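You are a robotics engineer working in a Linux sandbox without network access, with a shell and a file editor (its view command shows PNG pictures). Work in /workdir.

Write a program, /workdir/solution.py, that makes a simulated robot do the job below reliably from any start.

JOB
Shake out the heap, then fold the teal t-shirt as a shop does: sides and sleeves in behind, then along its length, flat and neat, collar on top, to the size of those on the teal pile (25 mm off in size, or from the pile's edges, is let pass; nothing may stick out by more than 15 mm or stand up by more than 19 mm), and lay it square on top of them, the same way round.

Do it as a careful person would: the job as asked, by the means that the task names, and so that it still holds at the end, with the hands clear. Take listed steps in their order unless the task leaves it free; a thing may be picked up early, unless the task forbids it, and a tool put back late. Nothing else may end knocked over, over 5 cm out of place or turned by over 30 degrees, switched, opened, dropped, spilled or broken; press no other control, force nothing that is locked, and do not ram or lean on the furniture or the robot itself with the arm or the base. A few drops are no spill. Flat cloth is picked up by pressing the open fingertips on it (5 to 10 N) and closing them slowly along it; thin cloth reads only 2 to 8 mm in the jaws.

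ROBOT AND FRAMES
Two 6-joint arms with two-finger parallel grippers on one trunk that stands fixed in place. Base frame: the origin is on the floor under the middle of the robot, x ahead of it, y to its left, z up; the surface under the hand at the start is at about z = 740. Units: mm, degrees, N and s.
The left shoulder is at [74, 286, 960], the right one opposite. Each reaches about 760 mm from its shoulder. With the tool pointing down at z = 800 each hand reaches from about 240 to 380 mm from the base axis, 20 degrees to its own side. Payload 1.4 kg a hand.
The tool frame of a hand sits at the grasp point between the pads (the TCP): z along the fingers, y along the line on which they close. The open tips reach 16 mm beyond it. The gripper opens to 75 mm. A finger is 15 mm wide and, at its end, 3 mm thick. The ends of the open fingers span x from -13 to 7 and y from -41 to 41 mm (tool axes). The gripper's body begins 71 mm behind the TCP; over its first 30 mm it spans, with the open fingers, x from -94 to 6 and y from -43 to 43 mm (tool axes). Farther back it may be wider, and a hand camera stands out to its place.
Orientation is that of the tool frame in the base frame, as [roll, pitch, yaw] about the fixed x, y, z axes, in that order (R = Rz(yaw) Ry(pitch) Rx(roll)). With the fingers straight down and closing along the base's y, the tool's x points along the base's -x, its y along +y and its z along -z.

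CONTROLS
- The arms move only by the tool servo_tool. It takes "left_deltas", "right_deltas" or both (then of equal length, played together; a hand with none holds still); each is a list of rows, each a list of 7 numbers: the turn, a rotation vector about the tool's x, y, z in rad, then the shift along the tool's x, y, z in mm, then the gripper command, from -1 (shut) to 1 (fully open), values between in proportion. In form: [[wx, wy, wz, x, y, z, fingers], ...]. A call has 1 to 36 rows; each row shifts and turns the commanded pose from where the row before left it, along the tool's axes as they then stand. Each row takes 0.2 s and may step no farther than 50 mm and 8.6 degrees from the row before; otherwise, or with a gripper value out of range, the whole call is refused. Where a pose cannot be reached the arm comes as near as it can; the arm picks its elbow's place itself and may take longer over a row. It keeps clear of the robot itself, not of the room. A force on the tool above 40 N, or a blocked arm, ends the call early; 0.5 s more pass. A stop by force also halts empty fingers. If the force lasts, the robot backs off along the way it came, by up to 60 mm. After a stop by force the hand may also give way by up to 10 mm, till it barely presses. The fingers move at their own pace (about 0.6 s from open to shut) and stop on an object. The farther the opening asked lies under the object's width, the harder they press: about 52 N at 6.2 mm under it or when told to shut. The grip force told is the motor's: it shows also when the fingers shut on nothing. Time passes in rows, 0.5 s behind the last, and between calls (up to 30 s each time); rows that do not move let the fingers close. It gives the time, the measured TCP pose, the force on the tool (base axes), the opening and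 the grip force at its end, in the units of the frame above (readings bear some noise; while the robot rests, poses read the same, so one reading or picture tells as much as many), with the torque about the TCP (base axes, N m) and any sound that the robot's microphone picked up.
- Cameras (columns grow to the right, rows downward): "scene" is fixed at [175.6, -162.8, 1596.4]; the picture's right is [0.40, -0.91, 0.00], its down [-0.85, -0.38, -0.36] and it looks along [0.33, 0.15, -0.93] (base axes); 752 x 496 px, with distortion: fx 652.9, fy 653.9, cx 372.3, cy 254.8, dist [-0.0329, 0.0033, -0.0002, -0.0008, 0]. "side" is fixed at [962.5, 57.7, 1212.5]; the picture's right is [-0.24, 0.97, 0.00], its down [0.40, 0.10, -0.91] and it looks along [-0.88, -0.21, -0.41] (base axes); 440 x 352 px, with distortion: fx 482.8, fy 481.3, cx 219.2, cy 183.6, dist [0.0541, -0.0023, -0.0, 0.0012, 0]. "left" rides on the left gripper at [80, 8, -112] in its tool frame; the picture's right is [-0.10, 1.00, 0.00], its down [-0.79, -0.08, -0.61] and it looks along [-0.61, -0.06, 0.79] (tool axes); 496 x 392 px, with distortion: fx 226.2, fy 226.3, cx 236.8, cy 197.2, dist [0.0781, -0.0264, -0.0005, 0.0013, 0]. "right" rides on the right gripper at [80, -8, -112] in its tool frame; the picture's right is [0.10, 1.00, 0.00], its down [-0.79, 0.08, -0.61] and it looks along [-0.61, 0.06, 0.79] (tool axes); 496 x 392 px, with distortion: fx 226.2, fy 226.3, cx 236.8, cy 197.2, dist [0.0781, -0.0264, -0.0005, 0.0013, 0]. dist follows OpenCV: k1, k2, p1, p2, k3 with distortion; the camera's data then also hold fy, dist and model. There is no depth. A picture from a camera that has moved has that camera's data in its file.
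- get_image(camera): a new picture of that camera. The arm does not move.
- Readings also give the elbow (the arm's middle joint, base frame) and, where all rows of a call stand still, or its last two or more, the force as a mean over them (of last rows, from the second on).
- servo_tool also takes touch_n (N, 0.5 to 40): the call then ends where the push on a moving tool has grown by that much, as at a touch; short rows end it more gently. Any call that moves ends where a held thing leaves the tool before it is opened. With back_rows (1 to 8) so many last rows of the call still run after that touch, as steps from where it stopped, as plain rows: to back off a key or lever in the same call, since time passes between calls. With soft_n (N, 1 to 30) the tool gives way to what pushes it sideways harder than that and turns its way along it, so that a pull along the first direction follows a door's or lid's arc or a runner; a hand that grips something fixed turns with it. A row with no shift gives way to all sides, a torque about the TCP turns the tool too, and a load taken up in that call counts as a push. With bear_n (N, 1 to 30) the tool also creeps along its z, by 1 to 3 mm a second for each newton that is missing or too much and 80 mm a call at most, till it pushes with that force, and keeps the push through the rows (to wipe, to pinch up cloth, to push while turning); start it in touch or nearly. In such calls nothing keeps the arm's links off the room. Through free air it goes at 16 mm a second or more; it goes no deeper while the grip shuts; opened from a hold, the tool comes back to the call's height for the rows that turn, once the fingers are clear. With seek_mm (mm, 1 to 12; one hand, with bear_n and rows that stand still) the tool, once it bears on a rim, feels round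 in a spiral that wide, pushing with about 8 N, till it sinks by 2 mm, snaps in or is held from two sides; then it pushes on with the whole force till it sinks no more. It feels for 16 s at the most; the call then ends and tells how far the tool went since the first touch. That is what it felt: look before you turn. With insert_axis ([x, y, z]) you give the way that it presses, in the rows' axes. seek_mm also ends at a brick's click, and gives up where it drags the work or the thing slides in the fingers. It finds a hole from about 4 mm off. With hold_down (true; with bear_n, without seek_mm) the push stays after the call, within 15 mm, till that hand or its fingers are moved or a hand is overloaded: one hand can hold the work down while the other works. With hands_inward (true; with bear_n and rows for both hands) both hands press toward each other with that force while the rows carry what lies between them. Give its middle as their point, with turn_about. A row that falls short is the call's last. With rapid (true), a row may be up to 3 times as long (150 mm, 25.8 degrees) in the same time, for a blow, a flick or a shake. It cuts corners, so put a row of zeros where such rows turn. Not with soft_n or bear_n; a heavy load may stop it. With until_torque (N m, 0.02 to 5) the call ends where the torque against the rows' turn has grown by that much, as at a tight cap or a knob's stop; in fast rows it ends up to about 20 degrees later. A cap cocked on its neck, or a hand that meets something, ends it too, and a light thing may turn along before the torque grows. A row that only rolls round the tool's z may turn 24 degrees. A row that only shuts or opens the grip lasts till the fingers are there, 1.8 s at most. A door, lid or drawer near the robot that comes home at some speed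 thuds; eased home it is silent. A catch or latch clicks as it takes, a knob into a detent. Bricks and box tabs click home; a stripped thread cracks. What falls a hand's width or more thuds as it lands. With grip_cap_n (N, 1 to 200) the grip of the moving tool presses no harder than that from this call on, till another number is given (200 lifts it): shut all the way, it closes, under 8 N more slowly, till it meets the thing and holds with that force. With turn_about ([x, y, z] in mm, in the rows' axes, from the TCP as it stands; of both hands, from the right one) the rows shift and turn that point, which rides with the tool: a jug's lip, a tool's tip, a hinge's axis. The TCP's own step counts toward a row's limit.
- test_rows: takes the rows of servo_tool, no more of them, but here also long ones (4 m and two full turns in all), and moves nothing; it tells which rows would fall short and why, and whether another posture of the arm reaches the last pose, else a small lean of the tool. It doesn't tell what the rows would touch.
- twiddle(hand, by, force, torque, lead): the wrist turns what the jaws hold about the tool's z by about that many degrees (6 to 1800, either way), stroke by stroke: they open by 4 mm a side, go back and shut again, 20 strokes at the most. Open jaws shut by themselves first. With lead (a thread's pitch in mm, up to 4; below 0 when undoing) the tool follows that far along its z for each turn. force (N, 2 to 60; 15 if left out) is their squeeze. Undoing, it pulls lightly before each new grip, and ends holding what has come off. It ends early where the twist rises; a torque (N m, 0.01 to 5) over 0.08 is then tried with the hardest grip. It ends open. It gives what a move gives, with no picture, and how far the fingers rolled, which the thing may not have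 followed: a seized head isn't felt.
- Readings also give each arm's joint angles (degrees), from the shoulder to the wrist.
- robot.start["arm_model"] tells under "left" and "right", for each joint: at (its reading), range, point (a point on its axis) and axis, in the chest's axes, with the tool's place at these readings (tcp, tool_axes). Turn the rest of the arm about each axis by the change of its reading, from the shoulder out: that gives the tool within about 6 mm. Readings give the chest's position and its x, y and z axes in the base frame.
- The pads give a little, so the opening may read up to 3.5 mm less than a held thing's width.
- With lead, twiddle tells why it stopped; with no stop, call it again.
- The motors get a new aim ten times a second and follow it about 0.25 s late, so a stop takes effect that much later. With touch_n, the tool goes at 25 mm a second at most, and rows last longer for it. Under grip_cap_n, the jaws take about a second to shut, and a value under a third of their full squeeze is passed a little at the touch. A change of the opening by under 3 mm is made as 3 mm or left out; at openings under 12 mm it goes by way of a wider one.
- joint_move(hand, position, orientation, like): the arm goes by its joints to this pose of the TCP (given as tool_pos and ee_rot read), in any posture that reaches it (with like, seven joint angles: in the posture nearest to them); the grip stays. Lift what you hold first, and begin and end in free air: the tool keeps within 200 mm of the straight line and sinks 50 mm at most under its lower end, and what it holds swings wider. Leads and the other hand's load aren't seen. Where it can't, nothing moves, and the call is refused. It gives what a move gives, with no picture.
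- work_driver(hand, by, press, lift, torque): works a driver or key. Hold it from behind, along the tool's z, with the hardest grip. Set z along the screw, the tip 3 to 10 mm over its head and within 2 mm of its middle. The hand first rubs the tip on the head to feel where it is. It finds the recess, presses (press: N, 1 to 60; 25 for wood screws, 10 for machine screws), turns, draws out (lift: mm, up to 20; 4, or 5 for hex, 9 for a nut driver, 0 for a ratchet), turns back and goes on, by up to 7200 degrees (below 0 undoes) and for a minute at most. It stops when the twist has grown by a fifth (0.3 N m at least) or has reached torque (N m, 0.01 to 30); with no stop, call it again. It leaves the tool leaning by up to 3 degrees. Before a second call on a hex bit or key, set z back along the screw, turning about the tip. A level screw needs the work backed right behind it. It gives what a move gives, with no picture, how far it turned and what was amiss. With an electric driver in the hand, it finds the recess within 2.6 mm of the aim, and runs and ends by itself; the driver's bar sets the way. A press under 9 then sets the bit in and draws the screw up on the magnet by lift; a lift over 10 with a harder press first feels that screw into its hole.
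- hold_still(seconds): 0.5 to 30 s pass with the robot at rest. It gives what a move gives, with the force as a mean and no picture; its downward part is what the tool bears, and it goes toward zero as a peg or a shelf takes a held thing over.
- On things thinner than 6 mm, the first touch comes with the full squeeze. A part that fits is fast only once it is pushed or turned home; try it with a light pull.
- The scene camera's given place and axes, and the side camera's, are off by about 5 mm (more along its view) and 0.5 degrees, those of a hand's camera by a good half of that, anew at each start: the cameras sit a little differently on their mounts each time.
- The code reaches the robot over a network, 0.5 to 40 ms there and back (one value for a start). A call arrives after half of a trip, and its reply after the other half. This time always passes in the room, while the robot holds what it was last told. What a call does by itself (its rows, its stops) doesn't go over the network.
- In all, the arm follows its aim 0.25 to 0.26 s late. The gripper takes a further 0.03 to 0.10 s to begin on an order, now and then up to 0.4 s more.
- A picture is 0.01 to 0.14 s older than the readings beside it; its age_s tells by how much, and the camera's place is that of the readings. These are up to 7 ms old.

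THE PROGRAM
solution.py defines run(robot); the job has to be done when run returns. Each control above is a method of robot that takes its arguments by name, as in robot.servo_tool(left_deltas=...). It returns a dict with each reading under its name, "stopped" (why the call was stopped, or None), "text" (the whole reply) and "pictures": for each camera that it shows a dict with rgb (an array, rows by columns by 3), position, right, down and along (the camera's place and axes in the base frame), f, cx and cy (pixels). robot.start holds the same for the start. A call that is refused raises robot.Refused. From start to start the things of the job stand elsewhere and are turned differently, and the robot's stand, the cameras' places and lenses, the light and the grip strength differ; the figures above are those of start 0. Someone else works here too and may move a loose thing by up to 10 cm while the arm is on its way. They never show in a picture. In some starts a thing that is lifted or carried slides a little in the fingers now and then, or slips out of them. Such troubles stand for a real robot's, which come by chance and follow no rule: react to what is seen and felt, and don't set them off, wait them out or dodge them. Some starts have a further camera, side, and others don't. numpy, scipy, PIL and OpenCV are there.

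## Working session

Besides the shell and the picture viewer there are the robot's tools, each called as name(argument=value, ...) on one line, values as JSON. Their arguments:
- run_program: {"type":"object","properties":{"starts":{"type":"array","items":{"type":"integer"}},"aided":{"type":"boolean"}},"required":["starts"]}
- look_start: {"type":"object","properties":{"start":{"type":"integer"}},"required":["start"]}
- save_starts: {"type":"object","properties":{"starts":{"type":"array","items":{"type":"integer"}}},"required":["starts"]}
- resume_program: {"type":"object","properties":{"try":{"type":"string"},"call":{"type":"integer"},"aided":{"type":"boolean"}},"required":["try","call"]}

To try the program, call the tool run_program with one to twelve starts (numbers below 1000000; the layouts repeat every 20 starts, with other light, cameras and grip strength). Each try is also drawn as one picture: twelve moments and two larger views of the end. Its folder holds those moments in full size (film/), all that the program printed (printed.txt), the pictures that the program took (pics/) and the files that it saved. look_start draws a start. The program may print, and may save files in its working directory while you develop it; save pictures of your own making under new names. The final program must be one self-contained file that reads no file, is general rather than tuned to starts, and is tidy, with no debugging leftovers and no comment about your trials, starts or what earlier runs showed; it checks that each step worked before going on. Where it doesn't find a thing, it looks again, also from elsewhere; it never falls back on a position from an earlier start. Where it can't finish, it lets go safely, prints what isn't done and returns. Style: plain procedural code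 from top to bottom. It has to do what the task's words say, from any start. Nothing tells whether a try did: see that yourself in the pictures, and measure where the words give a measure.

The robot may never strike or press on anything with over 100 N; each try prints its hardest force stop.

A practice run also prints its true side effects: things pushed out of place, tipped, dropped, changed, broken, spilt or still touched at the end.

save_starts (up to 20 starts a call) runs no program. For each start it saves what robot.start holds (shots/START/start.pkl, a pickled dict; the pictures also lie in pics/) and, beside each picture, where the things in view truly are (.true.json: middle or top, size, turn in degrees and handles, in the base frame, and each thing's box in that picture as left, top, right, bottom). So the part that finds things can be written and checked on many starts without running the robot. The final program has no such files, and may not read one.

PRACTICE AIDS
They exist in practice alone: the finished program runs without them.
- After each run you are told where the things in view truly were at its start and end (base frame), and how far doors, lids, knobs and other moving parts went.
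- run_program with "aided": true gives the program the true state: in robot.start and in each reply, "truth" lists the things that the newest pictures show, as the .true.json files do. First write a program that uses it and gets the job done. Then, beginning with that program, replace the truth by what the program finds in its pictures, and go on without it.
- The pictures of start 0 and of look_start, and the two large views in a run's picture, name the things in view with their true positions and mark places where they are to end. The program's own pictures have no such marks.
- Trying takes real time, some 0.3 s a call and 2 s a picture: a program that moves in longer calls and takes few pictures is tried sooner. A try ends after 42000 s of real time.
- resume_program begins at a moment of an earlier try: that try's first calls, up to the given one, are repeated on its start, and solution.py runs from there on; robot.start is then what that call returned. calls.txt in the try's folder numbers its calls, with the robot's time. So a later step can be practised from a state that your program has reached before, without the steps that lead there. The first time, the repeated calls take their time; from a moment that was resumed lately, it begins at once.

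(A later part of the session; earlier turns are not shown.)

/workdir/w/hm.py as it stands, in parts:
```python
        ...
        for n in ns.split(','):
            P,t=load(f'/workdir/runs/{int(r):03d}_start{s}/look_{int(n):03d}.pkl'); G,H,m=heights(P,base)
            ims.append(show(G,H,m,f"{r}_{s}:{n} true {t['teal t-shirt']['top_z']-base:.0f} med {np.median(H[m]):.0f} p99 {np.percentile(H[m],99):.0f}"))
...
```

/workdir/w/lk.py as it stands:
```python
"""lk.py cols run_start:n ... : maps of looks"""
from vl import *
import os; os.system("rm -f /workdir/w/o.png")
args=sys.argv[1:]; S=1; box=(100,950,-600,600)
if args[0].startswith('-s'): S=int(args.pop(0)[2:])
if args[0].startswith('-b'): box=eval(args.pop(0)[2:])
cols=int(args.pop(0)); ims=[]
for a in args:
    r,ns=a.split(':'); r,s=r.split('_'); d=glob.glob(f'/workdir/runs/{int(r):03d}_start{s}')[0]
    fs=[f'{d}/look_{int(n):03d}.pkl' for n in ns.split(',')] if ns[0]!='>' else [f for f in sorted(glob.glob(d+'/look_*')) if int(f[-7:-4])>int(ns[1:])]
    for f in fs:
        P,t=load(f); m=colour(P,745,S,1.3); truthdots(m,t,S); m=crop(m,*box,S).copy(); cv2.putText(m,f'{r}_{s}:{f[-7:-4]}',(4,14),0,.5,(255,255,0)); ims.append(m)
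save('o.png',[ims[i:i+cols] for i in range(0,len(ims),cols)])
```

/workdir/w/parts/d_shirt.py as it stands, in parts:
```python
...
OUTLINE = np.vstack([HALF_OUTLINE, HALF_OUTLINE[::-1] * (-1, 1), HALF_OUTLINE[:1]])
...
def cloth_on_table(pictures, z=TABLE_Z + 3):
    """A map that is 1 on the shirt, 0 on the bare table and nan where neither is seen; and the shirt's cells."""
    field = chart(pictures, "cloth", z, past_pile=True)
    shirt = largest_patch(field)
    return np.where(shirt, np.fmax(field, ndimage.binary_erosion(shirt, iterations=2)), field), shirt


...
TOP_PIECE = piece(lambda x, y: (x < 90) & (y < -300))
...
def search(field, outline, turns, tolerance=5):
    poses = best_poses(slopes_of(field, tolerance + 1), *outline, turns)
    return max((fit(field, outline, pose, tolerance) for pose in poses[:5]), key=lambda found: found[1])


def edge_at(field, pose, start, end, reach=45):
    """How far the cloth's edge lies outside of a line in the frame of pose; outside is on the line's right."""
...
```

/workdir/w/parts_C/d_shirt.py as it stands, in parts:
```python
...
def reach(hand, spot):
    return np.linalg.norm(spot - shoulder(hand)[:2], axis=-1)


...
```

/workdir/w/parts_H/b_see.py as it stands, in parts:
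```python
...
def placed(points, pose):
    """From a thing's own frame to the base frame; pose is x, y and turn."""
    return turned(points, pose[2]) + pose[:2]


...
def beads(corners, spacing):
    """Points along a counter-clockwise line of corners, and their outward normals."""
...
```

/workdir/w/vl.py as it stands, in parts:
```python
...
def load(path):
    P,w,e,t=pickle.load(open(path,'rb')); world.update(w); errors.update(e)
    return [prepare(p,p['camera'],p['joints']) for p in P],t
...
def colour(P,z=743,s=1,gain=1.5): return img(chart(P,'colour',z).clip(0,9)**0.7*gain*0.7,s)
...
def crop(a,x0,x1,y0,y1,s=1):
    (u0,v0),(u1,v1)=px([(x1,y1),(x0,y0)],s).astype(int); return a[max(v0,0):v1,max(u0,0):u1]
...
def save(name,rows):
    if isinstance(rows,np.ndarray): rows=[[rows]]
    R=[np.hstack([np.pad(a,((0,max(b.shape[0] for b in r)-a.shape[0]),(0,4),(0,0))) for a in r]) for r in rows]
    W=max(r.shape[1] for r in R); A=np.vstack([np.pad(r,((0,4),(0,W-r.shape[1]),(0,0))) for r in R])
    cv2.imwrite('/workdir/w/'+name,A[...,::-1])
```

```bash
cd /workdir; cat w/ms.sh w/sl.sh; sh w/sl.sh 072_start81; sh w/sl.sh 072_start92
```

```text
for d in /workdir/runs/$1*; do echo "== $d"; grep -v '^#\|^    T\|^LOOK\|^PEEK\|^CAL\|^    board\|^ *[~^]*$' $d/log.txt | cut -c1-200; done
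cat /workdir/runs/$1*/log.txt | grep -v "^ *[~^]*$\|^    board\|^MARK" | cut -c1-170 | awk '/^    T/{if($0==last)next; last=$0} {print}'
#1 1r 1.4s 4R  |l 335,260,1115 e1,-1,4 F0,-1,2 w0.0 |r 334,-298,1112 e-3,2,1 F-1,0,-1 w0.0
#3 2r 3.8s 9R  |l 468,168,1034 e-3,-1,1 F-2,-2,-0 w0.0 |r 350,-115,1101 e-1,0,1 F1,0,1 w0.0
#6 3r 7.5s 15R  |l 371,89,1201 e1,-1,-4 F-1,0,-2 w0.0 |r 443,-521,1090 e-1,-1,2 F-1,0,-2 w0.0
#9 2r 9.8s 8R  |l 335,260,1112 e1,-1,1 F2,0,3 w0.0 |r 338,-302,1112 e1,-2,1 F1,-1,2 w0.0
LOOK 9
    T [[447, -221, 744], [434, -114, 742], [566, -222, 752], [383, -187, 741]] neck [497, -22, 745] open 0.12 top 884.0
#10 1r 10.9s 3R  |l 302,299,944 e2,-1,4 F1,1,2 w0.0 |r 301,-301,942 e1,-1,2 F1,0,1 w0.0
#13 1r 12.6s 5R  |l 597,299,943 e-3,-1,3 F-2,0,-1 w0.0 |r 600,-301,945 e0,-1,5 F-2,0,-1 w0.0
#16 1r 14.3s 5R  |l 301,200,940 e1,-0,0 F2,-0,0 w0.0 |r 301,-200,941 e1,0,1 F2,1,1 w0.0
#19 2r 16.6s 8R  |l 349,329,941 e-1,-1,1 F-1,0,-1 w0.0 |r 348,-329,940 e-2,1,-0 F-2,0,-0 w0.0
#22 1r 18.2s 4R  |l 336,261,1109 e2,-0,-2 F1,1,0 w0.0 |r 338,-298,1109 e1,2,-2 F-0,1,-1 w0.0
CAL {'table': array([ 540.1, -380.8,   -7.4]), 'board': array([ 363.3, -506. ,   -8.6])} {'left': array([-0. , -0.3, -0.3, -0.3,  0.2, -1.1, -1.6, -1. ,  0.1, -0.2,  0.2,
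[445. 290.   0.]
room [ 382.9 -600.     0. ] 562.8098015862329
board [ 363.3 -506.    -8.6] goal [ 382.9 -600.     0. ]
#23 8r 29.9s 4R  |r 299,-314,828 e3,1,3 F0,0,1 w0.0
#24 1r 30.9s 2  |r 299,-314,775 e4,1,3 F-1,1,1 w0.0
#25 4r 33.9s 11  |r 292,-437,758 e0,5,2 F-2,2,1 w0.0
#26 2r 35.4s 5  |r 292,-424,941 e-1,2,-4 F-0,0,-1 w0.0
#27 1r 36.8s 4R  |r 335,-302,1110 e-2,-2,-1 F-2,-0,-2 w0.0
#28 2r 39.1s 9R  |l 468,169,1036 e-3,-0,2 F-2,-1,-0 w0.0 |r 351,-116,1101 e-0,-1,1 F0,-1,-0 w0.0
#31 3r 42.8s 15R  |l 371,88,1202 e1,-2,-3 F1,-0,2 w0.0 |r 443,-520,1090 e-1,-0,2 F-3,0,-3 w0.0
#34 2r 45.1s 8R  |l 335,261,1112 e1,-1,0 F2,-1,4 w0.0 |r 337,-302,1112 e-0,-2,1 F1,0,1 w0.0
LOOK 34
board [ 415.6 -574.9   10.7] goal [ 382.9 -600.     0. ]
#35 2r 47.9s 9R  |r 458,-756,830 e-2,-1,8 F-2,4,0 w0.0
#36 1r 49.0s 2  |r 457,-758,778 e-3,-2,8 F-0,-1,0 w0.0
#37 2r 51.0s 7R  |r 426,-715,764 e9,-17,9 F4,-6,0 w0.0
#38 2r 52.7s 5  |r 425,-711,939 e-0,2,-4 F-3,5,-1 w0.0
#39 2r 54.8s 8R  |r 340,-299,1112 e3,1,1 F1,-0,1 w0.0
#40 2r 57.2s 9R  |l 468,168,1036 e-3,-1,2 F-2,-2,-1 w0.0 |r 351,-115,1103 e-1,0,3 F-1,-0,1 w0.0
#43 3r 60.9s 15R  |l 371,88,1200 e2,-2,-5 F1,1,-2 w0.0 |r 443,-520,1091 e-1,-0,4 F-2,0,-2 w0.0
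#46 2r 63.2s 8R  |l 334,262,1112 e0,0,1 F2,-1,1 w0.0 |r 337,-301,1112 e-0,-1,0 F0,-2,-0 w0.0
LOOK 46
board [ 399.4 -544.7    7.9] goal [ 382.9 -600.     0. ]
#47 2r 65.1s 5R  |r 482,-353,831 e2,1,7 F-0,1,1 w0.0
#48 1r 66.1s 2  |r 482,-353,779 e3,0,7 F-0,1,2 w0.0
#49 3r 68.2s 8  |r 477,-434,762 e7,7,6 F0,2,0 w0.0
#50 2r 69.8s 5  |r 471,-425,944 e-2,1,0 F-2,0,-1 w0.0
#51 1r 71.2s 4R  |r 336,-301,1112 e-1,-1,1 F2,-2,3 w0.0
#52 2r 73.5s 9R  |l 468,168,1036 e-3,-1,3 F-1,-1,-0 w0.0 |r 352,-115,1103 e0,-0,3 F0,-0,1 w0.0
#55 3r 77.2s 15R  |l 371,86,1201 e2,-4,-4 F1,-0,-1 w0.0 |r 444,-520,1092 e-1,1,4 F-5,1,-4 w0.0
#58 2r 79.5s 8R  |l 335,261,1113 e0,-0,2 F2,-0,2 w0.0 |r 336,-301,1111 e-1,-1,-0 F2,-1,1 w0.0
LOOK 58
#59 2r 82.1s 9R  |l 468,168,1037 e-3,-1,4 F-1,0,0 w0.0 |r 350,-115,1102 e-1,0,2 F-0,-0,0 w0.0
#62 3r 85.8s 15R  |l 371,86,1201 e1,-4,-4 F-0,-0,-1 w0.0 |r 443,-520,1090 e-1,0,3 F-2,1,-1 w0.0
#65 2r 88.2s 8R  |l 335,260,1112 e0,-1,1 F1,-1,2 w0.0 |r 338,-302,1112 e1,-2,1 F-1,0,0 w0.0
LOOK 65
#67 2r 90.1s 6R  |r 568,-206,829 e1,-2,3 F2,0,0 w52.7
#68 3r 91.1s 2  |r 570,-207,782 e3,-2,8 F-1,-0,2 w52.7
#69 10r 92.2s 3  |r 573,-205,762 e8,-1,27 F-2,0,7 w52.7
#70 7r 92.9s 1  |r 575,-204,762 e10,-0,34 F-2,-0,8 w52.7
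#71 21r 94.9s 1  |r 581,-200,761 e16,3,33 F-2,0,9 w3.4
    T [[447, -221, 744], [434, -113, 742], [577, -210, 754], [383, -187, 741]] neck [498, -22, 745] open 0.12 top 883.0
#72 11r 95.8s 2  |l 335,260,1112 e0,-1,1 F0,-0,0 w0.0
#73 37r 99.8s 16R  |r 344,5,1494 e4,4,-13 F0,0,2 w3.2
    T [[351, -3, 753], [407, 24, 967], [354, 16, 1475], [403, 46, 847]] neck [381, -54, 1188] open 0.08 top 1512.0
#74 19r 102.0s 8R  |r 350,16,1486 e10,15,-21 F-0,-0,-4 w3.2
    T [[326, -93, 742], [389, 50, 953], [361, 28, 1467], [443, 43, 835]] neck [376, -39, 1175] open 0.08 top 1504.0
#75 31r 105.6s 15  |r 411,-451,1260 e2,2,-6 F1,-1,2 w3.1
    T [[406, -222, 743], [490, -377, 750], [414, -452, 1242], [502, -292, 741]] neck [432, -512, 926] open 0.12 top 1269.0
#76 15r 107.2s 5R  |l 159,-23,1018 e-1,-0,2 F-0,2,-1 w0.0
    T [[406, -221, 743], [490, -376, 749], [414, -452, 1242], [502, -292, 741]] neck [420, -498, 925] open 0.12 top 1269.0
#78 11r 108.4s 3R  |l 342,-34,1019 e3,3,4 F-1,0,0 w0.0
    T [[406, -221, 743], [490, -376, 749], [414, -452, 1242], [502, -292, 741]] neck [421, -500, 925] open 0.12 top 1269.0
PEEK 79
    T [[406, -221, 743], [490, -376, 749], [414, -452, 1242], [502, -292, 741]] neck [421, -499, 925] open 0.12 top 1269.0
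gather -74.7387656467529 72.7959088034221
#80 18r 110.5s 7R  |l 414,-238,827 e2,-3,11 F1,-1,1 w71.5
    T [[406, -221, 743], [490, -376, 749], [414, -452, 1242], [502, -292, 741]] neck [420, -499, 925] open 0.12 top 1269.0
#81 7r 111.4s 2  |l 414,-239,775 e2,-4,11 F0,-0,0 w71.5
#82 9r 112.6s 3  |l 420,-252,758 e9,-19,42 F-2,3,4 w71.5
    T [[408, -223, 746], [490, -376, 749], [414, -451, 1242], [502, -292, 741]] neck [420, -499, 925] open 0.12 top 1269.0
#83 6r 113.3s 1  |l 426,-264,757 e16,-31,60 F-4,5,8 w71.5
#84 23r 115.9s 1  |l 426,-267,757 e16,-34,60 F-1,1,7 w4.9
Traceback (most recent call last):
  File "solution.py", line 15, in run
    return steps(*ALL)
  File "solution.py", line 9, in steps
    for f in fs: f(); mark(f.__name__)
  File "/workdir/w/parts/d_shirt.py", line 214, in take_one_side
    length = shake_out(middle)
  File "/workdir/w/parts/d_shirt.py", line 188, in shake_out
    gather_tip(largest_patch(trail))
  File "/workdir/w/parts/d_shirt.py", line 145, in gather_tip
    pinch({"left": turned((depth, (width.min() + width.max()) / 2), heading)}, {"left": heading}, 0.65, 2, thick=["left"])
  File "/workdir/w/parts/c_hands.py", line 158, in pinch
    shift({hand: (0, 0, 0) for hand in spots}, grip=-1)
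  File "/workdir/w/parts/c_hands.py", line 97, in shift
    play({hand: [(aim[hand][0] + np.array(move) * k / rows, aim[hand][1]) for k in range(1, rows + 1)]
  File "/workdir/w/parts/a_motion.py", line 156, in play
    raise Trouble(reply["stopped"] or "an arm fell short of its aim")
a_motion.Trouble: an arm fell short of its aim
#1 1r 1.6s 4R  |l 332,260,1108 e-3,-1,-3 F1,-1,2 w0.0 |r 337,-297,1110 e0,3,-1 F-0,0,-0 w0.0
#3 2r 4.0s 9R  |l 468,169,1035 e-3,0,1 F-2,-0,-1 w0.0 |r 350,-114,1103 e-1,1,3 F-1,-1,1 w0.0
#6 3r 7.6s 15R  |l 369,87,1202 e-0,-3,-3 F-1,0,-0 w0.0 |r 443,-521,1090 e-1,-1,3 F-3,1,-2 w0.0
#9 2r 9.8s 8R  |l 335,261,1111 e1,-0,-0 F2,0,2 w0.0 |r 337,-303,1112 e0,-3,1 F2,0,3 w0.0
LOOK 9
    T [[500, -40, 744], [448, 55, 742], [610, 3, 752], [428, -33, 741]] neck [471, 163, 745] open 0.12 top 884.0
#10 1r 10.9s 3R  |l 304,300,942 e4,-0,2 F-0,0,0 w0.0 |r 298,-296,941 e-2,4,1 F0,0,0 w0.0
#13 1r 12.5s 5R  |l 597,301,946 e-3,1,6 F-4,0,-1 w0.0 |r 598,-298,944 e-1,2,4 F-2,0,0 w0.0
#16 1r 14.2s 5R  |l 298,198,940 e-2,-2,0 F2,-1,1 w0.0 |r 302,-202,937 e2,-2,-3 F2,0,0 w0.0
#19 2r 16.4s 8R  |l 350,329,941 e0,-1,1 F-2,-1,-0 w0.0 |r 348,-330,939 e-2,0,-1 F-3,0,-1 w0.0
#22 1r 17.8s 4R  |l 337,263,1107 e2,2,-4 F0,0,1 w0.0 |r 338,-301,1110 e1,-1,-1 F-2,0,-2 w0.0
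CAL {'table': array([ 645.5, -155.6,   14. ]), 'board': array([ 544.2, -381.8,   13. ])} {'left': array([ 0.2, -0.2, -0. ,  3.7, -1.8, -1.6,  0.3, -0. ,  3. ,  0.1, -0. ,
[445. 290.   0.]
room [ 515.7 -604.     0. ] 651.0535650253302
board [ 544.2 -381.8   13. ] goal [ 515.7 -604.     0. ]
#23 9r 29.9s 6R  |r 584,-196,824 e1,-4,5 F0,0,2 w0.0
#24 1r 30.8s 2  |r 586,-195,775 e2,-4,8 F2,-0,0 w0.0
#25 6r 35.2s 19  |r 598,-420,758 e4,12,5 F-6,2,3 w0.0
#26 2r 37.0s 5  |r 587,-414,933 e-4,1,-6 F-6,2,-2 w0.0
#27 1r 38.8s 6R  |r 338,-302,1108 e1,-2,-3 F1,-1,1 w0.0
#28 2r 41.1s 9R  |l 467,169,1034 e-4,0,0 F-2,-0,-0 w0.0 |r 349,-114,1102 e-3,1,2 F2,1,1 w0.0
#31 3r 44.7s 15R  |l 371,89,1201 e1,-1,-4 F1,-1,0 w0.0 |r 443,-521,1089 e-2,-1,1 F-2,1,-0 w0.0
#34 2r 46.9s 8R  |l 336,261,1112 e1,-1,1 F1,-1,3 w0.0 |r 338,-303,1113 e1,-3,2 F0,-1,-1 w0.0
LOOK 34
board [ 487.9 -568.1  -11.2] goal [ 515.7 -604.     0. ]
#35 2r 48.8s 5R  |r 365,-356,830 e5,2,5 F0,-1,1 w0.0
#36 1r 49.7s 2  |r 365,-357,778 e4,1,5 F-0,1,1 w0.0
#37 2r 51.7s 7  |r 377,-416,759 e-6,7,2 F-3,3,-0 w0.0
#38 2r 53.2s 5  |r 374,-406,939 e-2,0,-6 F-1,-0,-1 w0.0
#39 1r 54.6s 4R  |r 339,-300,1114 e2,-0,3 F-0,-1,-1 w0.0
#40 2r 56.9s 9R  |l 468,168,1035 e-3,-1,1 F-0,0,-0 w0.0 |r 352,-115,1103 e0,0,3 F0,1,0 w0.0
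#43 3r 60.5s 15R  |l 370,88,1201 e-0,-2,-4 F0,-1,1 w0.0 |r 442,-521,1092 e-3,-1,4 F-2,-0,-2 w0.0
#46 2r 62.7s 8R  |l 334,261,1111 e0,-1,0 F-0,0,0 w0.0 |r 339,-302,1111 e2,-2,-0 F2,-0,2 w0.0
LOOK 46
#47 2r 65.4s 9R  |l 468,169,1037 e-3,0,3 F-2,-1,-1 w0.0 |r 351,-113,1102 e-1,2,2 F-0,-0,0 w0.0
#50 3r 69.0s 15R  |l 371,87,1202 e1,-3,-3 F1,-1,0 w0.0 |r 444,-519,1088 e-1,1,1 F-2,1,-1 w0.0
#53 2r 71.4s 8R  |l 336,260,1113 e2,-1,2 F0,0,-1 w0.0 |r 338,-302,1111 e1,-2,-0 F0,-0,0 w0.0
LOOK 53
#55 2r 73.6s 7R  |r 608,8,820 e-1,0,6 F0,0,-0 w52.4
#56 3r 74.5s 2  |r 611,10,772 e2,2,10 F1,0,1 w52.4
#57 11r 75.6s 3  |r 622,17,753 e15,11,38 F-0,-1,7 w52.4
#58 8r 76.3s 1  |r 627,22,753 e20,16,47 F-6,-2,7 w52.6
#59 17r 77.8s 1  |r 628,23,751 e21,16,45 F-3,-0,6 w2.5
    T [[499, -40, 743], [448, 55, 742], [626, 29, 747], [428, -33, 741]] neck [476, 164, 744] open 0.12 top 882.0
#60 11r 78.8s 2  |l 336,260,1113 e2,-1,2 F1,0,0 w0.0
#61 39r 82.6s 16R  |r 368,3,1466 e4,4,-13 F2,-0,3 w2.5
    T [[396, -30, 742], [281, 60, 959], [356, 13, 1478], [260, 72, 836]] neck [410, 101, 1160] open 0.08 top 1505.0
#62 16r 84.7s 8R  |r 375,11,1457 e12,12,-23 F3,2,2 w2.5
    T [[248, -9, 741], [382, 44, 937], [364, 22, 1468], [378, 54, 812]] neck [469, -6, 1152] open 0.08 top 1495.0
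#63 31r 88.3s 15  |r 423,-441,1236 e1,4,-6 F1,0,2 w2.2
    T [[370, -171, 741], [436, -344, 742], [421, -444, 1241], [472, -254, 741]] neck [436, -503, 905] open 0.15 top 1264.0
#64 17r 90.0s 6R  |l 161,-48,1026 e-1,-2,-2 F-0,3,-1 w0.0
    T [[370, -171, 741], [436, -344, 742], [420, -443, 1241], [472, -254, 741]] neck [442, -500, 904] open 0.15 top 1264.0
#66 13r 91.4s 4R  |l 347,-57,1032 e1,-2,3 F-2,3,-2 w0.0
    T [[370, -171, 741], [436, -344, 742], [421, -443, 1241], [472, -254, 741]] neck [443, -500, 904] open 0.15 top 1264.0
PEEK 67
gather -71.45954598278828 28.457539161591967
#68 18r 93.3s 6R  |l 380,-175,836 e1,-4,10 F1,-2,1 w70.8
#69 9r 94.2s 2  |l 380,-174,785 e1,-3,10 F0,-0,1 w70.8
#70 12r 95.4s 3  |l 387,-190,775 e9,-21,42 F-1,0,7 w70.8
    T [[383, -185, 741], [436, -344, 742], [420, -443, 1241], [472, -254, 741]] neck [443, -500, 904] open 0.15 top 1264.0
#71 21r 97.1s 1  |l 389,-194,775 e11,-24,41 F-2,2,8 w6.4
#72 32r 100.4s 13R  |l 431,305,1306 e-2,-3,-3 F-2,-1,-6 w6.2 |r 438,-248,1279 e-2,2,-5 F-2,-1,-5 w2.2
    T [[456, 303, 1285], [471, 173, 954], [436, -244, 1282], [493, 218, 839]] neck [461, -128, 959] open 0.19 top 1323.0
#73 7r 101.2s 1  |l 432,328,1301 e1,-3,-8 F2,-1,3 w6.2 |r 440,-267,1276 e1,4,-7 F2,2,2 w2.2
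#74 6r 101.9s 1  |l 430,348,1304 e-2,-5,-4 F-2,-1,-4 w6.2 |r 439,-287,1275 e0,5,-8 F1,2,2 w2.2
#75 6r 102.6s 1  |l 431,366,1307 e-1,-7,-1 F-2,-3,-6 w6.2 |r 440,-306,1275 e0,5,-8 F-1,2,-3 w2.2
#76 6r 103.4s 1  |l 431,386,1306 e-0,-7,-1 F-0,-2,-3 w6.2 |r 438,-322,1279 e-1,7,-4 F-1,2,-4 w2.2
#77 6r 104.1s 1  |l 429,400,1308 e-2,-12,1 F0,-2,0 w6.2 |r 438,-334,1281 e-1,12,-2 F-2,2,-5 w2.2
#78 6r 104.8s 1  |l 429,407,1301 e-0,-17,-6 F2,-3,2 w6.2 |r 437,-342,1282 e-3,16,-2 F-2,4,-5 w2.2
diagonal 742.9208437423189
#79 29r 108.0s 12R  |l 430,408,1311 e-0,-15,4 F-1,-2,-3 w6.2 |r 438,-341,1278 e-2,16,-6 F2,1,4 w2.2
    T [[456, 406, 1293], [499, 148, 1036], [436, -339, 1282], [690, 197, 971]] neck [569, -141, 1019] open 0.34 top 1331.0
lay 290 490 742.9208437423189
lay 740 75 742.9208437423189
#80 13r 109.5s 5  |l 267,406,1244 e-1,-13,-0 F0,-3,2 w6.2 |r 281,-335,1226 e1,11,2 F0,3,2 w2.2
    T [[293, 403, 1227], [264, 146, 970], [279, -335, 1229], [292, 207, 828]] neck [277, -142, 939] open 0.13 top 1267.0
#81 25r 112.6s 11R  |l 725,398,837 e-0,-12,3 F-6,-2,1 w6.2 |r 728,-337,818 e-5,11,1 F3,1,-0 w2.2
    T [[741, 392, 806], [522, 140, 753], [731, -335, 812], [386, 205, 742]] neck [494, -148, 742] open 0.53 top 846.0
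#82 8r 113.6s 1  |r 730,-343,817 e-3,6,0 F-1,0,1 w41.2
#83 10r 114.9s 4  |r 732,-347,931 e-0,1,-7 F7,0,0 w41.2
    T [[741, 396, 806], [522, 144, 753], [751, -314, 742], [385, 205, 742]] neck [496, -143, 742] open 0.54 top 846.0
#84 20r 117.4s 10R  |r 174,-84,1022 e0,5,1 F0,1,1 w0.0
    T [[741, 397, 806], [522, 144, 753], [751, -314, 742], [385, 205, 742]] neck [496, -143, 742] open 0.53 top 846.0
#86 10r 118.8s 4R  |r 364,-74,1030 e2,-3,1 F-3,-2,-2 w0.0
PEEK 87
sleeve [1010.6  267.1  -51.1] 0.9801980198019802
#88 16r 121.0s 7R  |r 421,43,827 e2,0,4 F-1,-1,1 w52.4
#89 7r 121.9s 2  |r 421,43,776 e0,0,5 F-4,-2,1 w52.4
#90 8r 123.0s 3  |r 423,50,758 e4,7,24 F-4,-2,6 w52.4
    T [[741, 397, 806], [522, 146, 753], [751, -314, 742], [385, 206, 742]] neck [496, -142, 742] open 0.53 top 846.0
#91 6r 123.8s 1  |r 423,50,757 e4,8,33 F-2,-3,8 w52.4
#92 45r 129.3s 1  |r 434,58,757 e14,16,33 F0,-0,7 w5.0
    T [[741, 397, 806], [520, 147, 751], [749, -314, 742], [382, 208, 744]] neck [496, -133, 742] open 0.52 top 846.0
#93 37r 132.7s 14R  |l 427,234,1384 e0,-15,-3 F-0,-1,-4 w6.2 |r 436,-271,1352 e-6,11,-6 F1,3,0 w3.1
    T [[456, 231, 1366], [503, -29, 1169], [529, -255, 921], [445, -205, 1230]] neck [449, -336, 1281] open 0.14 top 1417.0
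#94 8r 133.4s 1  |l 429,239,1383 e2,-22,-4 F1,-5,0 w6.2 |r 435,-278,1351 e-6,15,-7 F-1,5,-3 w3.1
side 514.2808576929168
#95 27r 135.7s 8R  |l 432,236,1370 e5,-24,-17 F-0,-4,-2 w6.2 |r 444,-285,1346 e2,9,-12 F2,1,3 w3.1
    T [[461, 233, 1351], [638, 64, 1197], [364, -219, 911], [455, -214, 1226]] neck [400, -336, 1275] open 0.18 top 1411.0
side 518.9372206110351
lay 290 595 518.9372206110351
lay 820 110 518.9372206110351
#96 17r 137.2s 5  |l 265,229,1343 e-0,-14,-7 F-0,-1,2 w6.2 |r 279,-279,1319 e-1,5,-5 F0,2,-2 w3.1
    T [[290, 230, 1327], [330, 55, 1095], [305, -264, 866], [264, -215, 1196]] neck [260, -340, 1240] open 0.11 top 1384.0
#97 33r 140.2s 11R  |l 796,236,868 e-3,-14,0 F-6,-2,1 w6.2 |r 812,-270,838 e-4,12,-4 F-7,1,2 w2.8
    T [[816, 234, 836], [775, 73, 741], [445, -244, 752], [761, -208, 747]] neck [788, -332, 768] open 0.44 top 896.0
#98 12r 141.5s 1  |l 799,249,872 e-0,-2,5 F-2,0,-1 w41.2 |r 815,-277,845 e-1,5,4 F-4,0,0 w40.9
#99 8r 142.7s 3  |l 799,250,945 e1,-0,-12 F2,-0,-2 w41.2 |r 815,-280,917 e-1,2,-13 F7,0,-2 w40.9
#100 2r 145.4s 10R  |l 339,258,1111 e5,-3,-0 F-0,0,0 w41.2 |r 342,-297,1104 e5,3,-7 F-0,-1,-2 w40.9
    T [[824, 266, 771], [774, 77, 741], [453, -246, 752], [763, -179, 753]] neck [802, -320, 742] open 0.5 top 785.0
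#101 2r 147.7s 9R  |l 468,167,1037 e-2,-2,3 F-2,-0,0 w0.0 |r 351,-113,1103 e0,2,4 F1,0,1 w0.0
#104 3r 151.3s 15R  |l 372,88,1201 e3,-2,-4 F0,-1,1 w0.0 |r 441,-521,1090 e-3,-1,2 F-2,0,-1 w0.0
#107 2r 153.6s 8R  |l 336,261,1113 e1,-1,1 F1,-1,2 w0.0 |r 339,-303,1111 e2,-3,-1 F0,-0,2 w0.0
LOOK 107
inspect [848.3  26.5 -21.2] 0.4745762711864407 [744.5 328.2   5.4] 0.7111111111111111
Traceback (most recent call last):
  File "solution.py", line 15, in run
    return steps(*ALL)
  File "solution.py", line 9, in steps
    for f in fs: f(); mark(f.__name__)
  File "/workdir/w/parts/d_shirt.py", line 272, in fold_first_side
    _, shirt, hem, top, face_up = find_flat_shirt()
  File "/workdir/w/parts/d_shirt.py", line 261, in find_flat_shirt
    raise Trouble("the shirt does not lie flat")
a_motion.Trouble: the shirt does not lie flat
```

```bash
cd /workdir; python3 w/lk.py -s1 2 '72_92:67,87,107' '72_81:79'; ls runs/072_start92/film
```

```text
00_0s.png
01_8s.png
02_30s.png
03_47s.png
04_60s.png
05_72s.png
06_85s.png
07_95s.png
08_108s.png
09_129s.png
10_145s.png
11_154s.png
```

View /workdir/w/o.png

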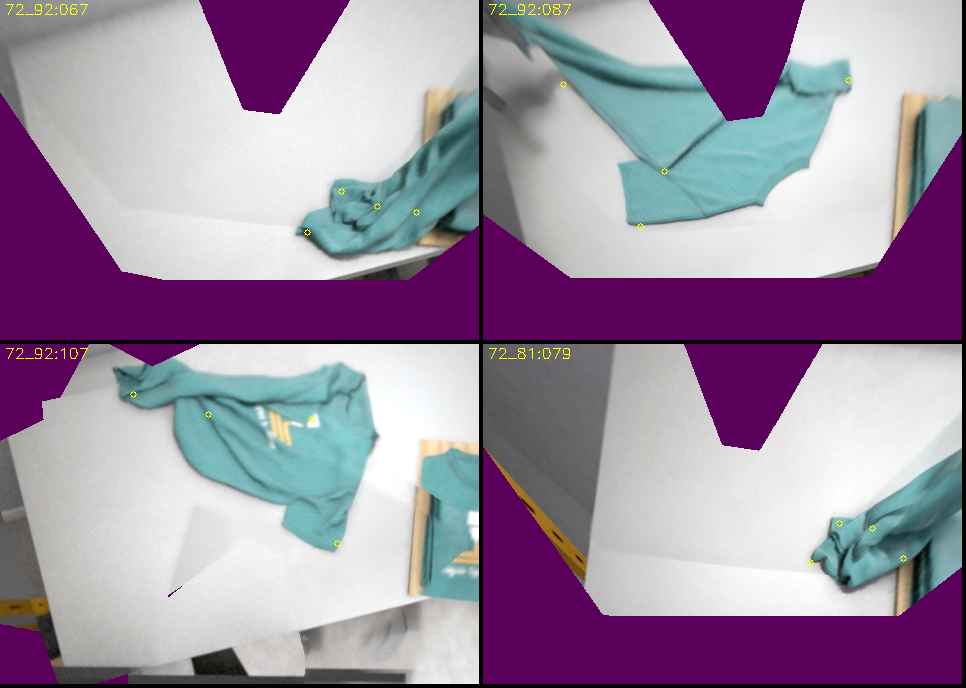

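View /workdir/runs/072_start92/film.png

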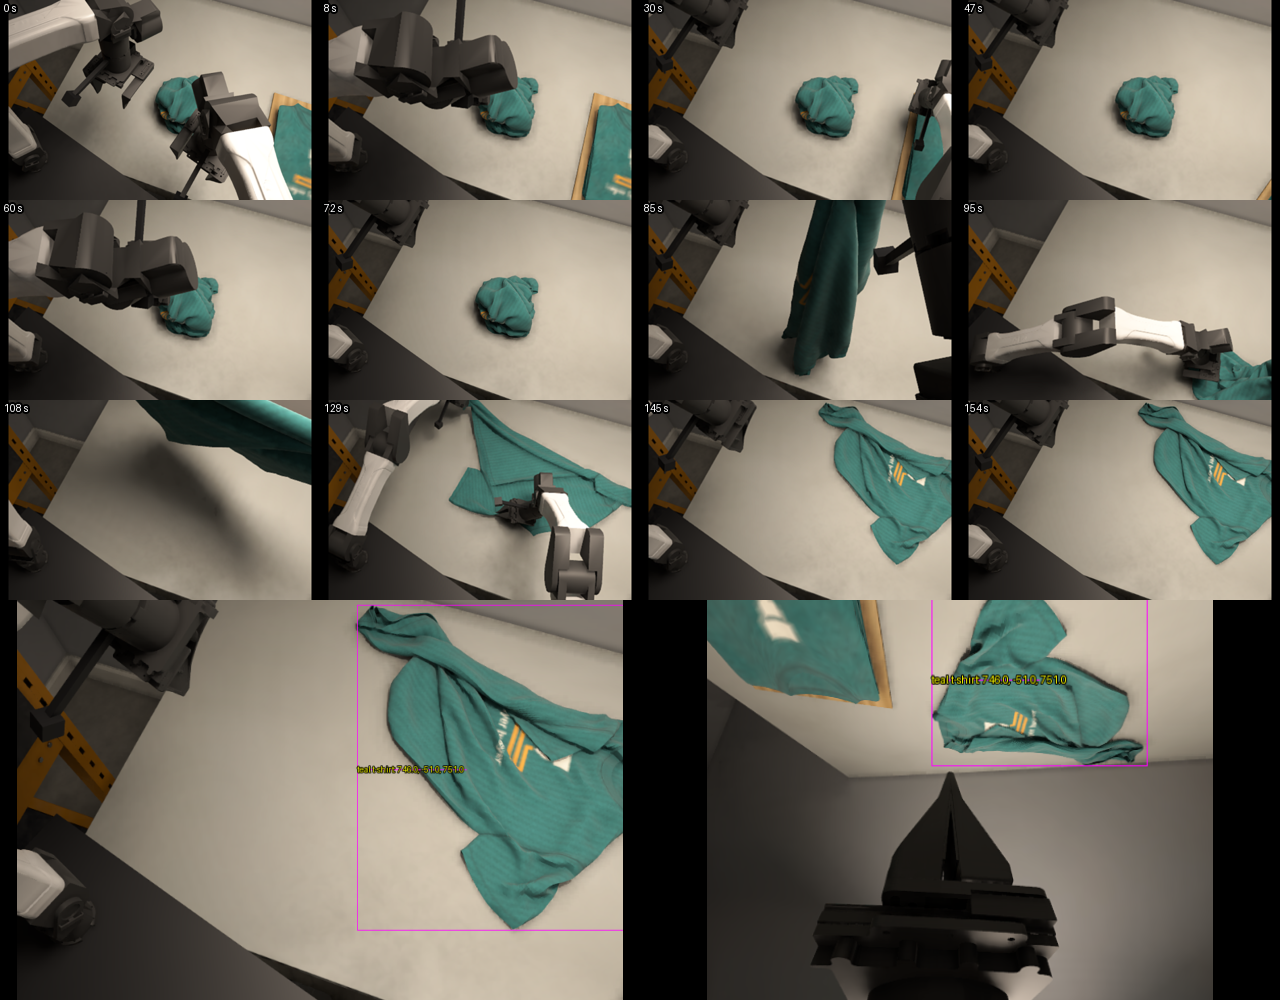

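```bash
cd /workdir; for d in runs/03[5-7]* runs/06[5-9]*; do echo $d $(grep -B3 "^sleeve" $d/log.txt | grep PEEK | cut -d' ' -f2 | tr '\n' ',') $(grep "^side\|^diagonal" $d/log.txt | cut -c1-13| tr '\n' ' '); done
```

```text
runs/035_start25
runs/036_start25 72, diagonal 706.
runs/036_start32 73, diagonal 785.
runs/037_start25 76, diagonal 743.
runs/037_start32 75, diagonal 737.
runs/065_start32 104, diagonal 716. diagonal 786. side 558.5253 side 558.7036 side 547.4180
runs/066_start40 76, diagonal 763. side 570.6280 side 583.0993
runs/066_start53 89, diagonal 780. side 612.4965 side 615.8283
runs/067_start46 77, diagonal 764. side 610.1061 side 623.3874
runs/067_start58 114, diagonal 774. side 602.5732 side 605.8356
runs/068_start46
runs/069_start46 78, diagonal 788. side 618.7449 side 619.1568
runs/069_start58 89, diagonal 778. side 607.1543 side 610.6115
```

```bash
cd /workdir; python3 w/lk.py -s1 -b250,850,-500,500 4 36_25:72 36_32:73 37_25:76 37_32:75 65_32:104 66_40:76 66_53:89 67_46:77 67_58:114 69_46:78 69_58:89 72_92:87
```

```text
(no output)
```

View /workdir/w/o.png

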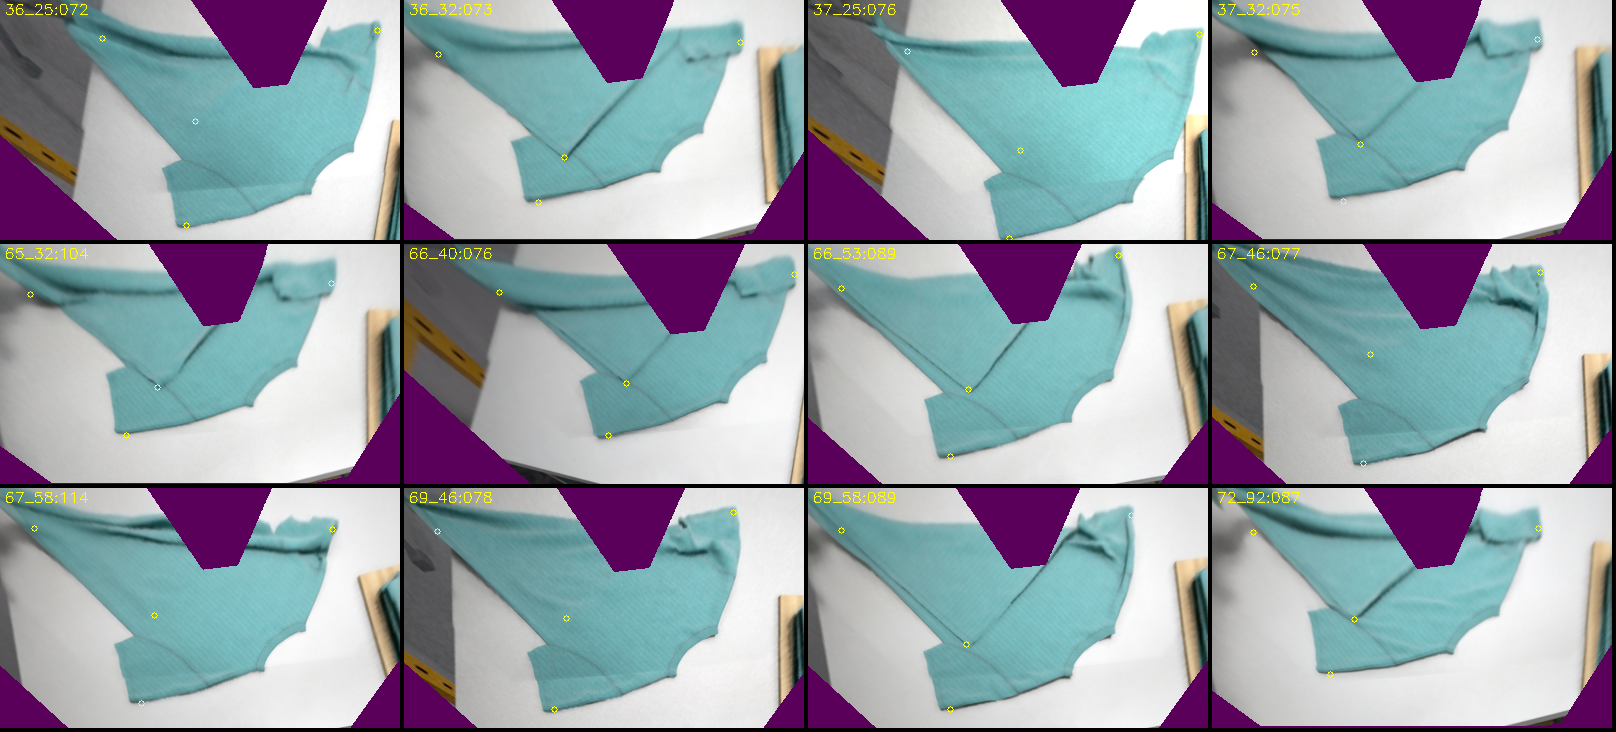

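```bash
cd /workdir; cp -r w/parts w/parts_I; cat w/vl.py; cat > w/t9.py <<'EOF'
from vl import *
from d_shirt import *
ims=[]
for a in '36_25:72 36_32:73 37_25:76 37_32:75 65_32:104 66_40:76 66_53:89 67_46:77 67_58:114 69_46:78 69_58:89 72_92:87'.split():
    r,n=a.split(':'); r,s=r.split('_'); P,t=load(f'/workdir/runs/{int(r):03d}_start{s}/look_{int(n):03d}.pkl')
    field,shirt=cloth_on_table(P); pose,share=search(field,TOP_PIECE,range(-63,-26,3),14)
    m=colour(P,745,2,1.3)
    def dot(p,c,r=2):
        i,j=(np.array(p)-MAP_ORIGIN)/CELL*2; cv2.circle(m,(int(m.shape[1]-1-j),int(m.shape[0]-1-i)),r,c,-1)
    for p in placed(beads(OUTLINE,15)[0],pose): dot(p,(255,0,0),1)
    try: e=edge_at(field,pose,(170,-625),(213,-607))
    except Trouble: e=np.nan
    for sx in (-1,1): dot(placed((208*sx,-598),pose),(255,0,255),3)
    print(a,pose,share,e,placed((208,-598),pose),reach('right',placed((208,-598),pose)))
    ims.append(crop(m,250,850,-450,250,2).copy())
save('o.png',[ims[i:i+4] for i in range(0,12,4)])
EOF
cd w; python3 t9.py; python3 -c "
import cv2; m=cv2.imread('o.png'); cv2.imwrite('o.png',cv2.resize(m,None,fx=.7,fy=.7,interpolation=cv2.INTER_AREA))"
```

```text
import sys,pickle; sys.path.insert(0,'/workdir/w'); sys.path.insert(0,'/workdir/w/parts')
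import numpy as np, cv2, glob, importlib, os
for f in sorted(glob.glob('/workdir/w/parts/?_*.py')): exec('from %s import *'%os.path.basename(f)[:-3])
np.set_printoptions(precision=1,suppress=True,linewidth=200,legacy='1.25')
def load(path):
    P,w,e,t=pickle.load(open(path,'rb')); world.update(w); errors.update(e)
    return [prepare(p,p['camera'],p['joints']) for p in P],t
def px(p,s=1): # map image: x up, y left
    c=(np.asarray(p,float)[...,:2]-MAP_ORIGIN)/CELL
    return np.stack([(MAP_XY.shape[1]-1-c[...,1])*s,(MAP_XY.shape[0]-1-c[...,0])*s],-1)
def img(field,s=1):
    f=np.asarray(field,np.float32)
    if f.ndim==2: f=np.dstack([f]*3)
    bad=np.isnan(f).any(2); a=(np.nan_to_num(f).clip(0,1)*255).astype(np.uint8); a[bad]=(90,0,90)
    a=np.ascontiguousarray(a[::-1,::-1]); return cv2.resize(a,None,fx=s,fy=s,interpolation=cv2.INTER_CUBIC) if s!=1 else a
def colour(P,z=743,s=1,gain=1.5): return img(chart(P,'colour',z).clip(0,9)**0.7*gain*0.7,s)
def line(a,pts,c=(255,0,0),s=1,closed=False): cv2.polylines(a,[(px(pts,s)*8+(s-1)*4).round().astype(np.int32)],closed,c,1,cv2.LINE_AA,3)
def dot(a,p,c=(255,0,0),s=1,r=3): cv2.circle(a,tuple((px(p,s)+(s-1)/2).round().astype(int)),r,c,1)
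def crop(a,x0,x1,y0,y1,s=1):
    (u0,v0),(u1,v1)=px([(x1,y1),(x0,y0)],s).astype(int); return a[max(v0,0):v1,max(u0,0):u1]
def truthdots(a,t,s=1):
    sh=t.get('teal t-shirt')
    if sh and 'own_corners' in sh:
        for p in sh['own_corners']: dot(a,p,(255,255,0),s)
def save(name,rows):
    if isinstance(rows,np.ndarray): rows=[[rows]]
    R=[np.hstack([np.pad(a,((0,max(b.shape[0] for b in r)-a.shape[0]),(0,4),(0,0))) for a in r]) for r in rows]
    W=max(r.shape[1] for r in R); A=np.vstack([np.pad(r,((0,4),(0,W-r.shape[1]),(0,0))) for r in R])
    cv2.imwrite('/workdir/w/'+name,A[...,::-1])
36_25:72 [897.7 146.6 -45.4] 0.9504950495049505 -5.0 [ 618.2 -421.5] 571.2342138667957
36_32:73 [968.1 273.6 -47.4] 0.9801980198019802 4.5 [ 668.5 -284.1] 608.660020982527
37_25:76 [863.7 129.3 -43.7] 0.9504950495049505 0.0 [ 601.1 -446.7] 560.6163276831676
37_32:75 [971.8 281.1 -47.1] 1.0 1.5 [ 675.1 -278.2] 615.4894646545313
65_32:104 [996.8 270.  -48.3] 0.9603960396039604 -1.0 [ 688.9 -283.2] 629.1596208249035
66_40:76 [975.3 138.6 -43.4] 0.9801980198019802 4.5 [ 715.8 -438.9] 670.3564701605447
66_53:89 [929.7 281.6 -44.1] 0.9108910891089109 1.5 [ 662.6 -292.5] 602.6577226454469
67_46:77 [913.2 242.5 -45.1] 0.7425742574257426 -3.5 [ 636.  -326.7] 576.5944679513041
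67_58:114 [931.5 263.4 -46.6] 0.9702970297029703 5.5 [ 640.  -298.7] 580.049195625119
69_46:78 [905.5 252.8 -44.5] 0.900990099009901 0.5 [ 634.8 -319.5] 575.0835137077853
69_58:89 [912.8 262.5 -46.1] 0.6039603960396039 -3.0 [ 626.1 -302.1] 566.1501855561836
72_92:87 [1010.6  267.1  -51.1] 0.9801980198019802 -7.5 [ 675.5 -270.1] 616.2352541086223
```

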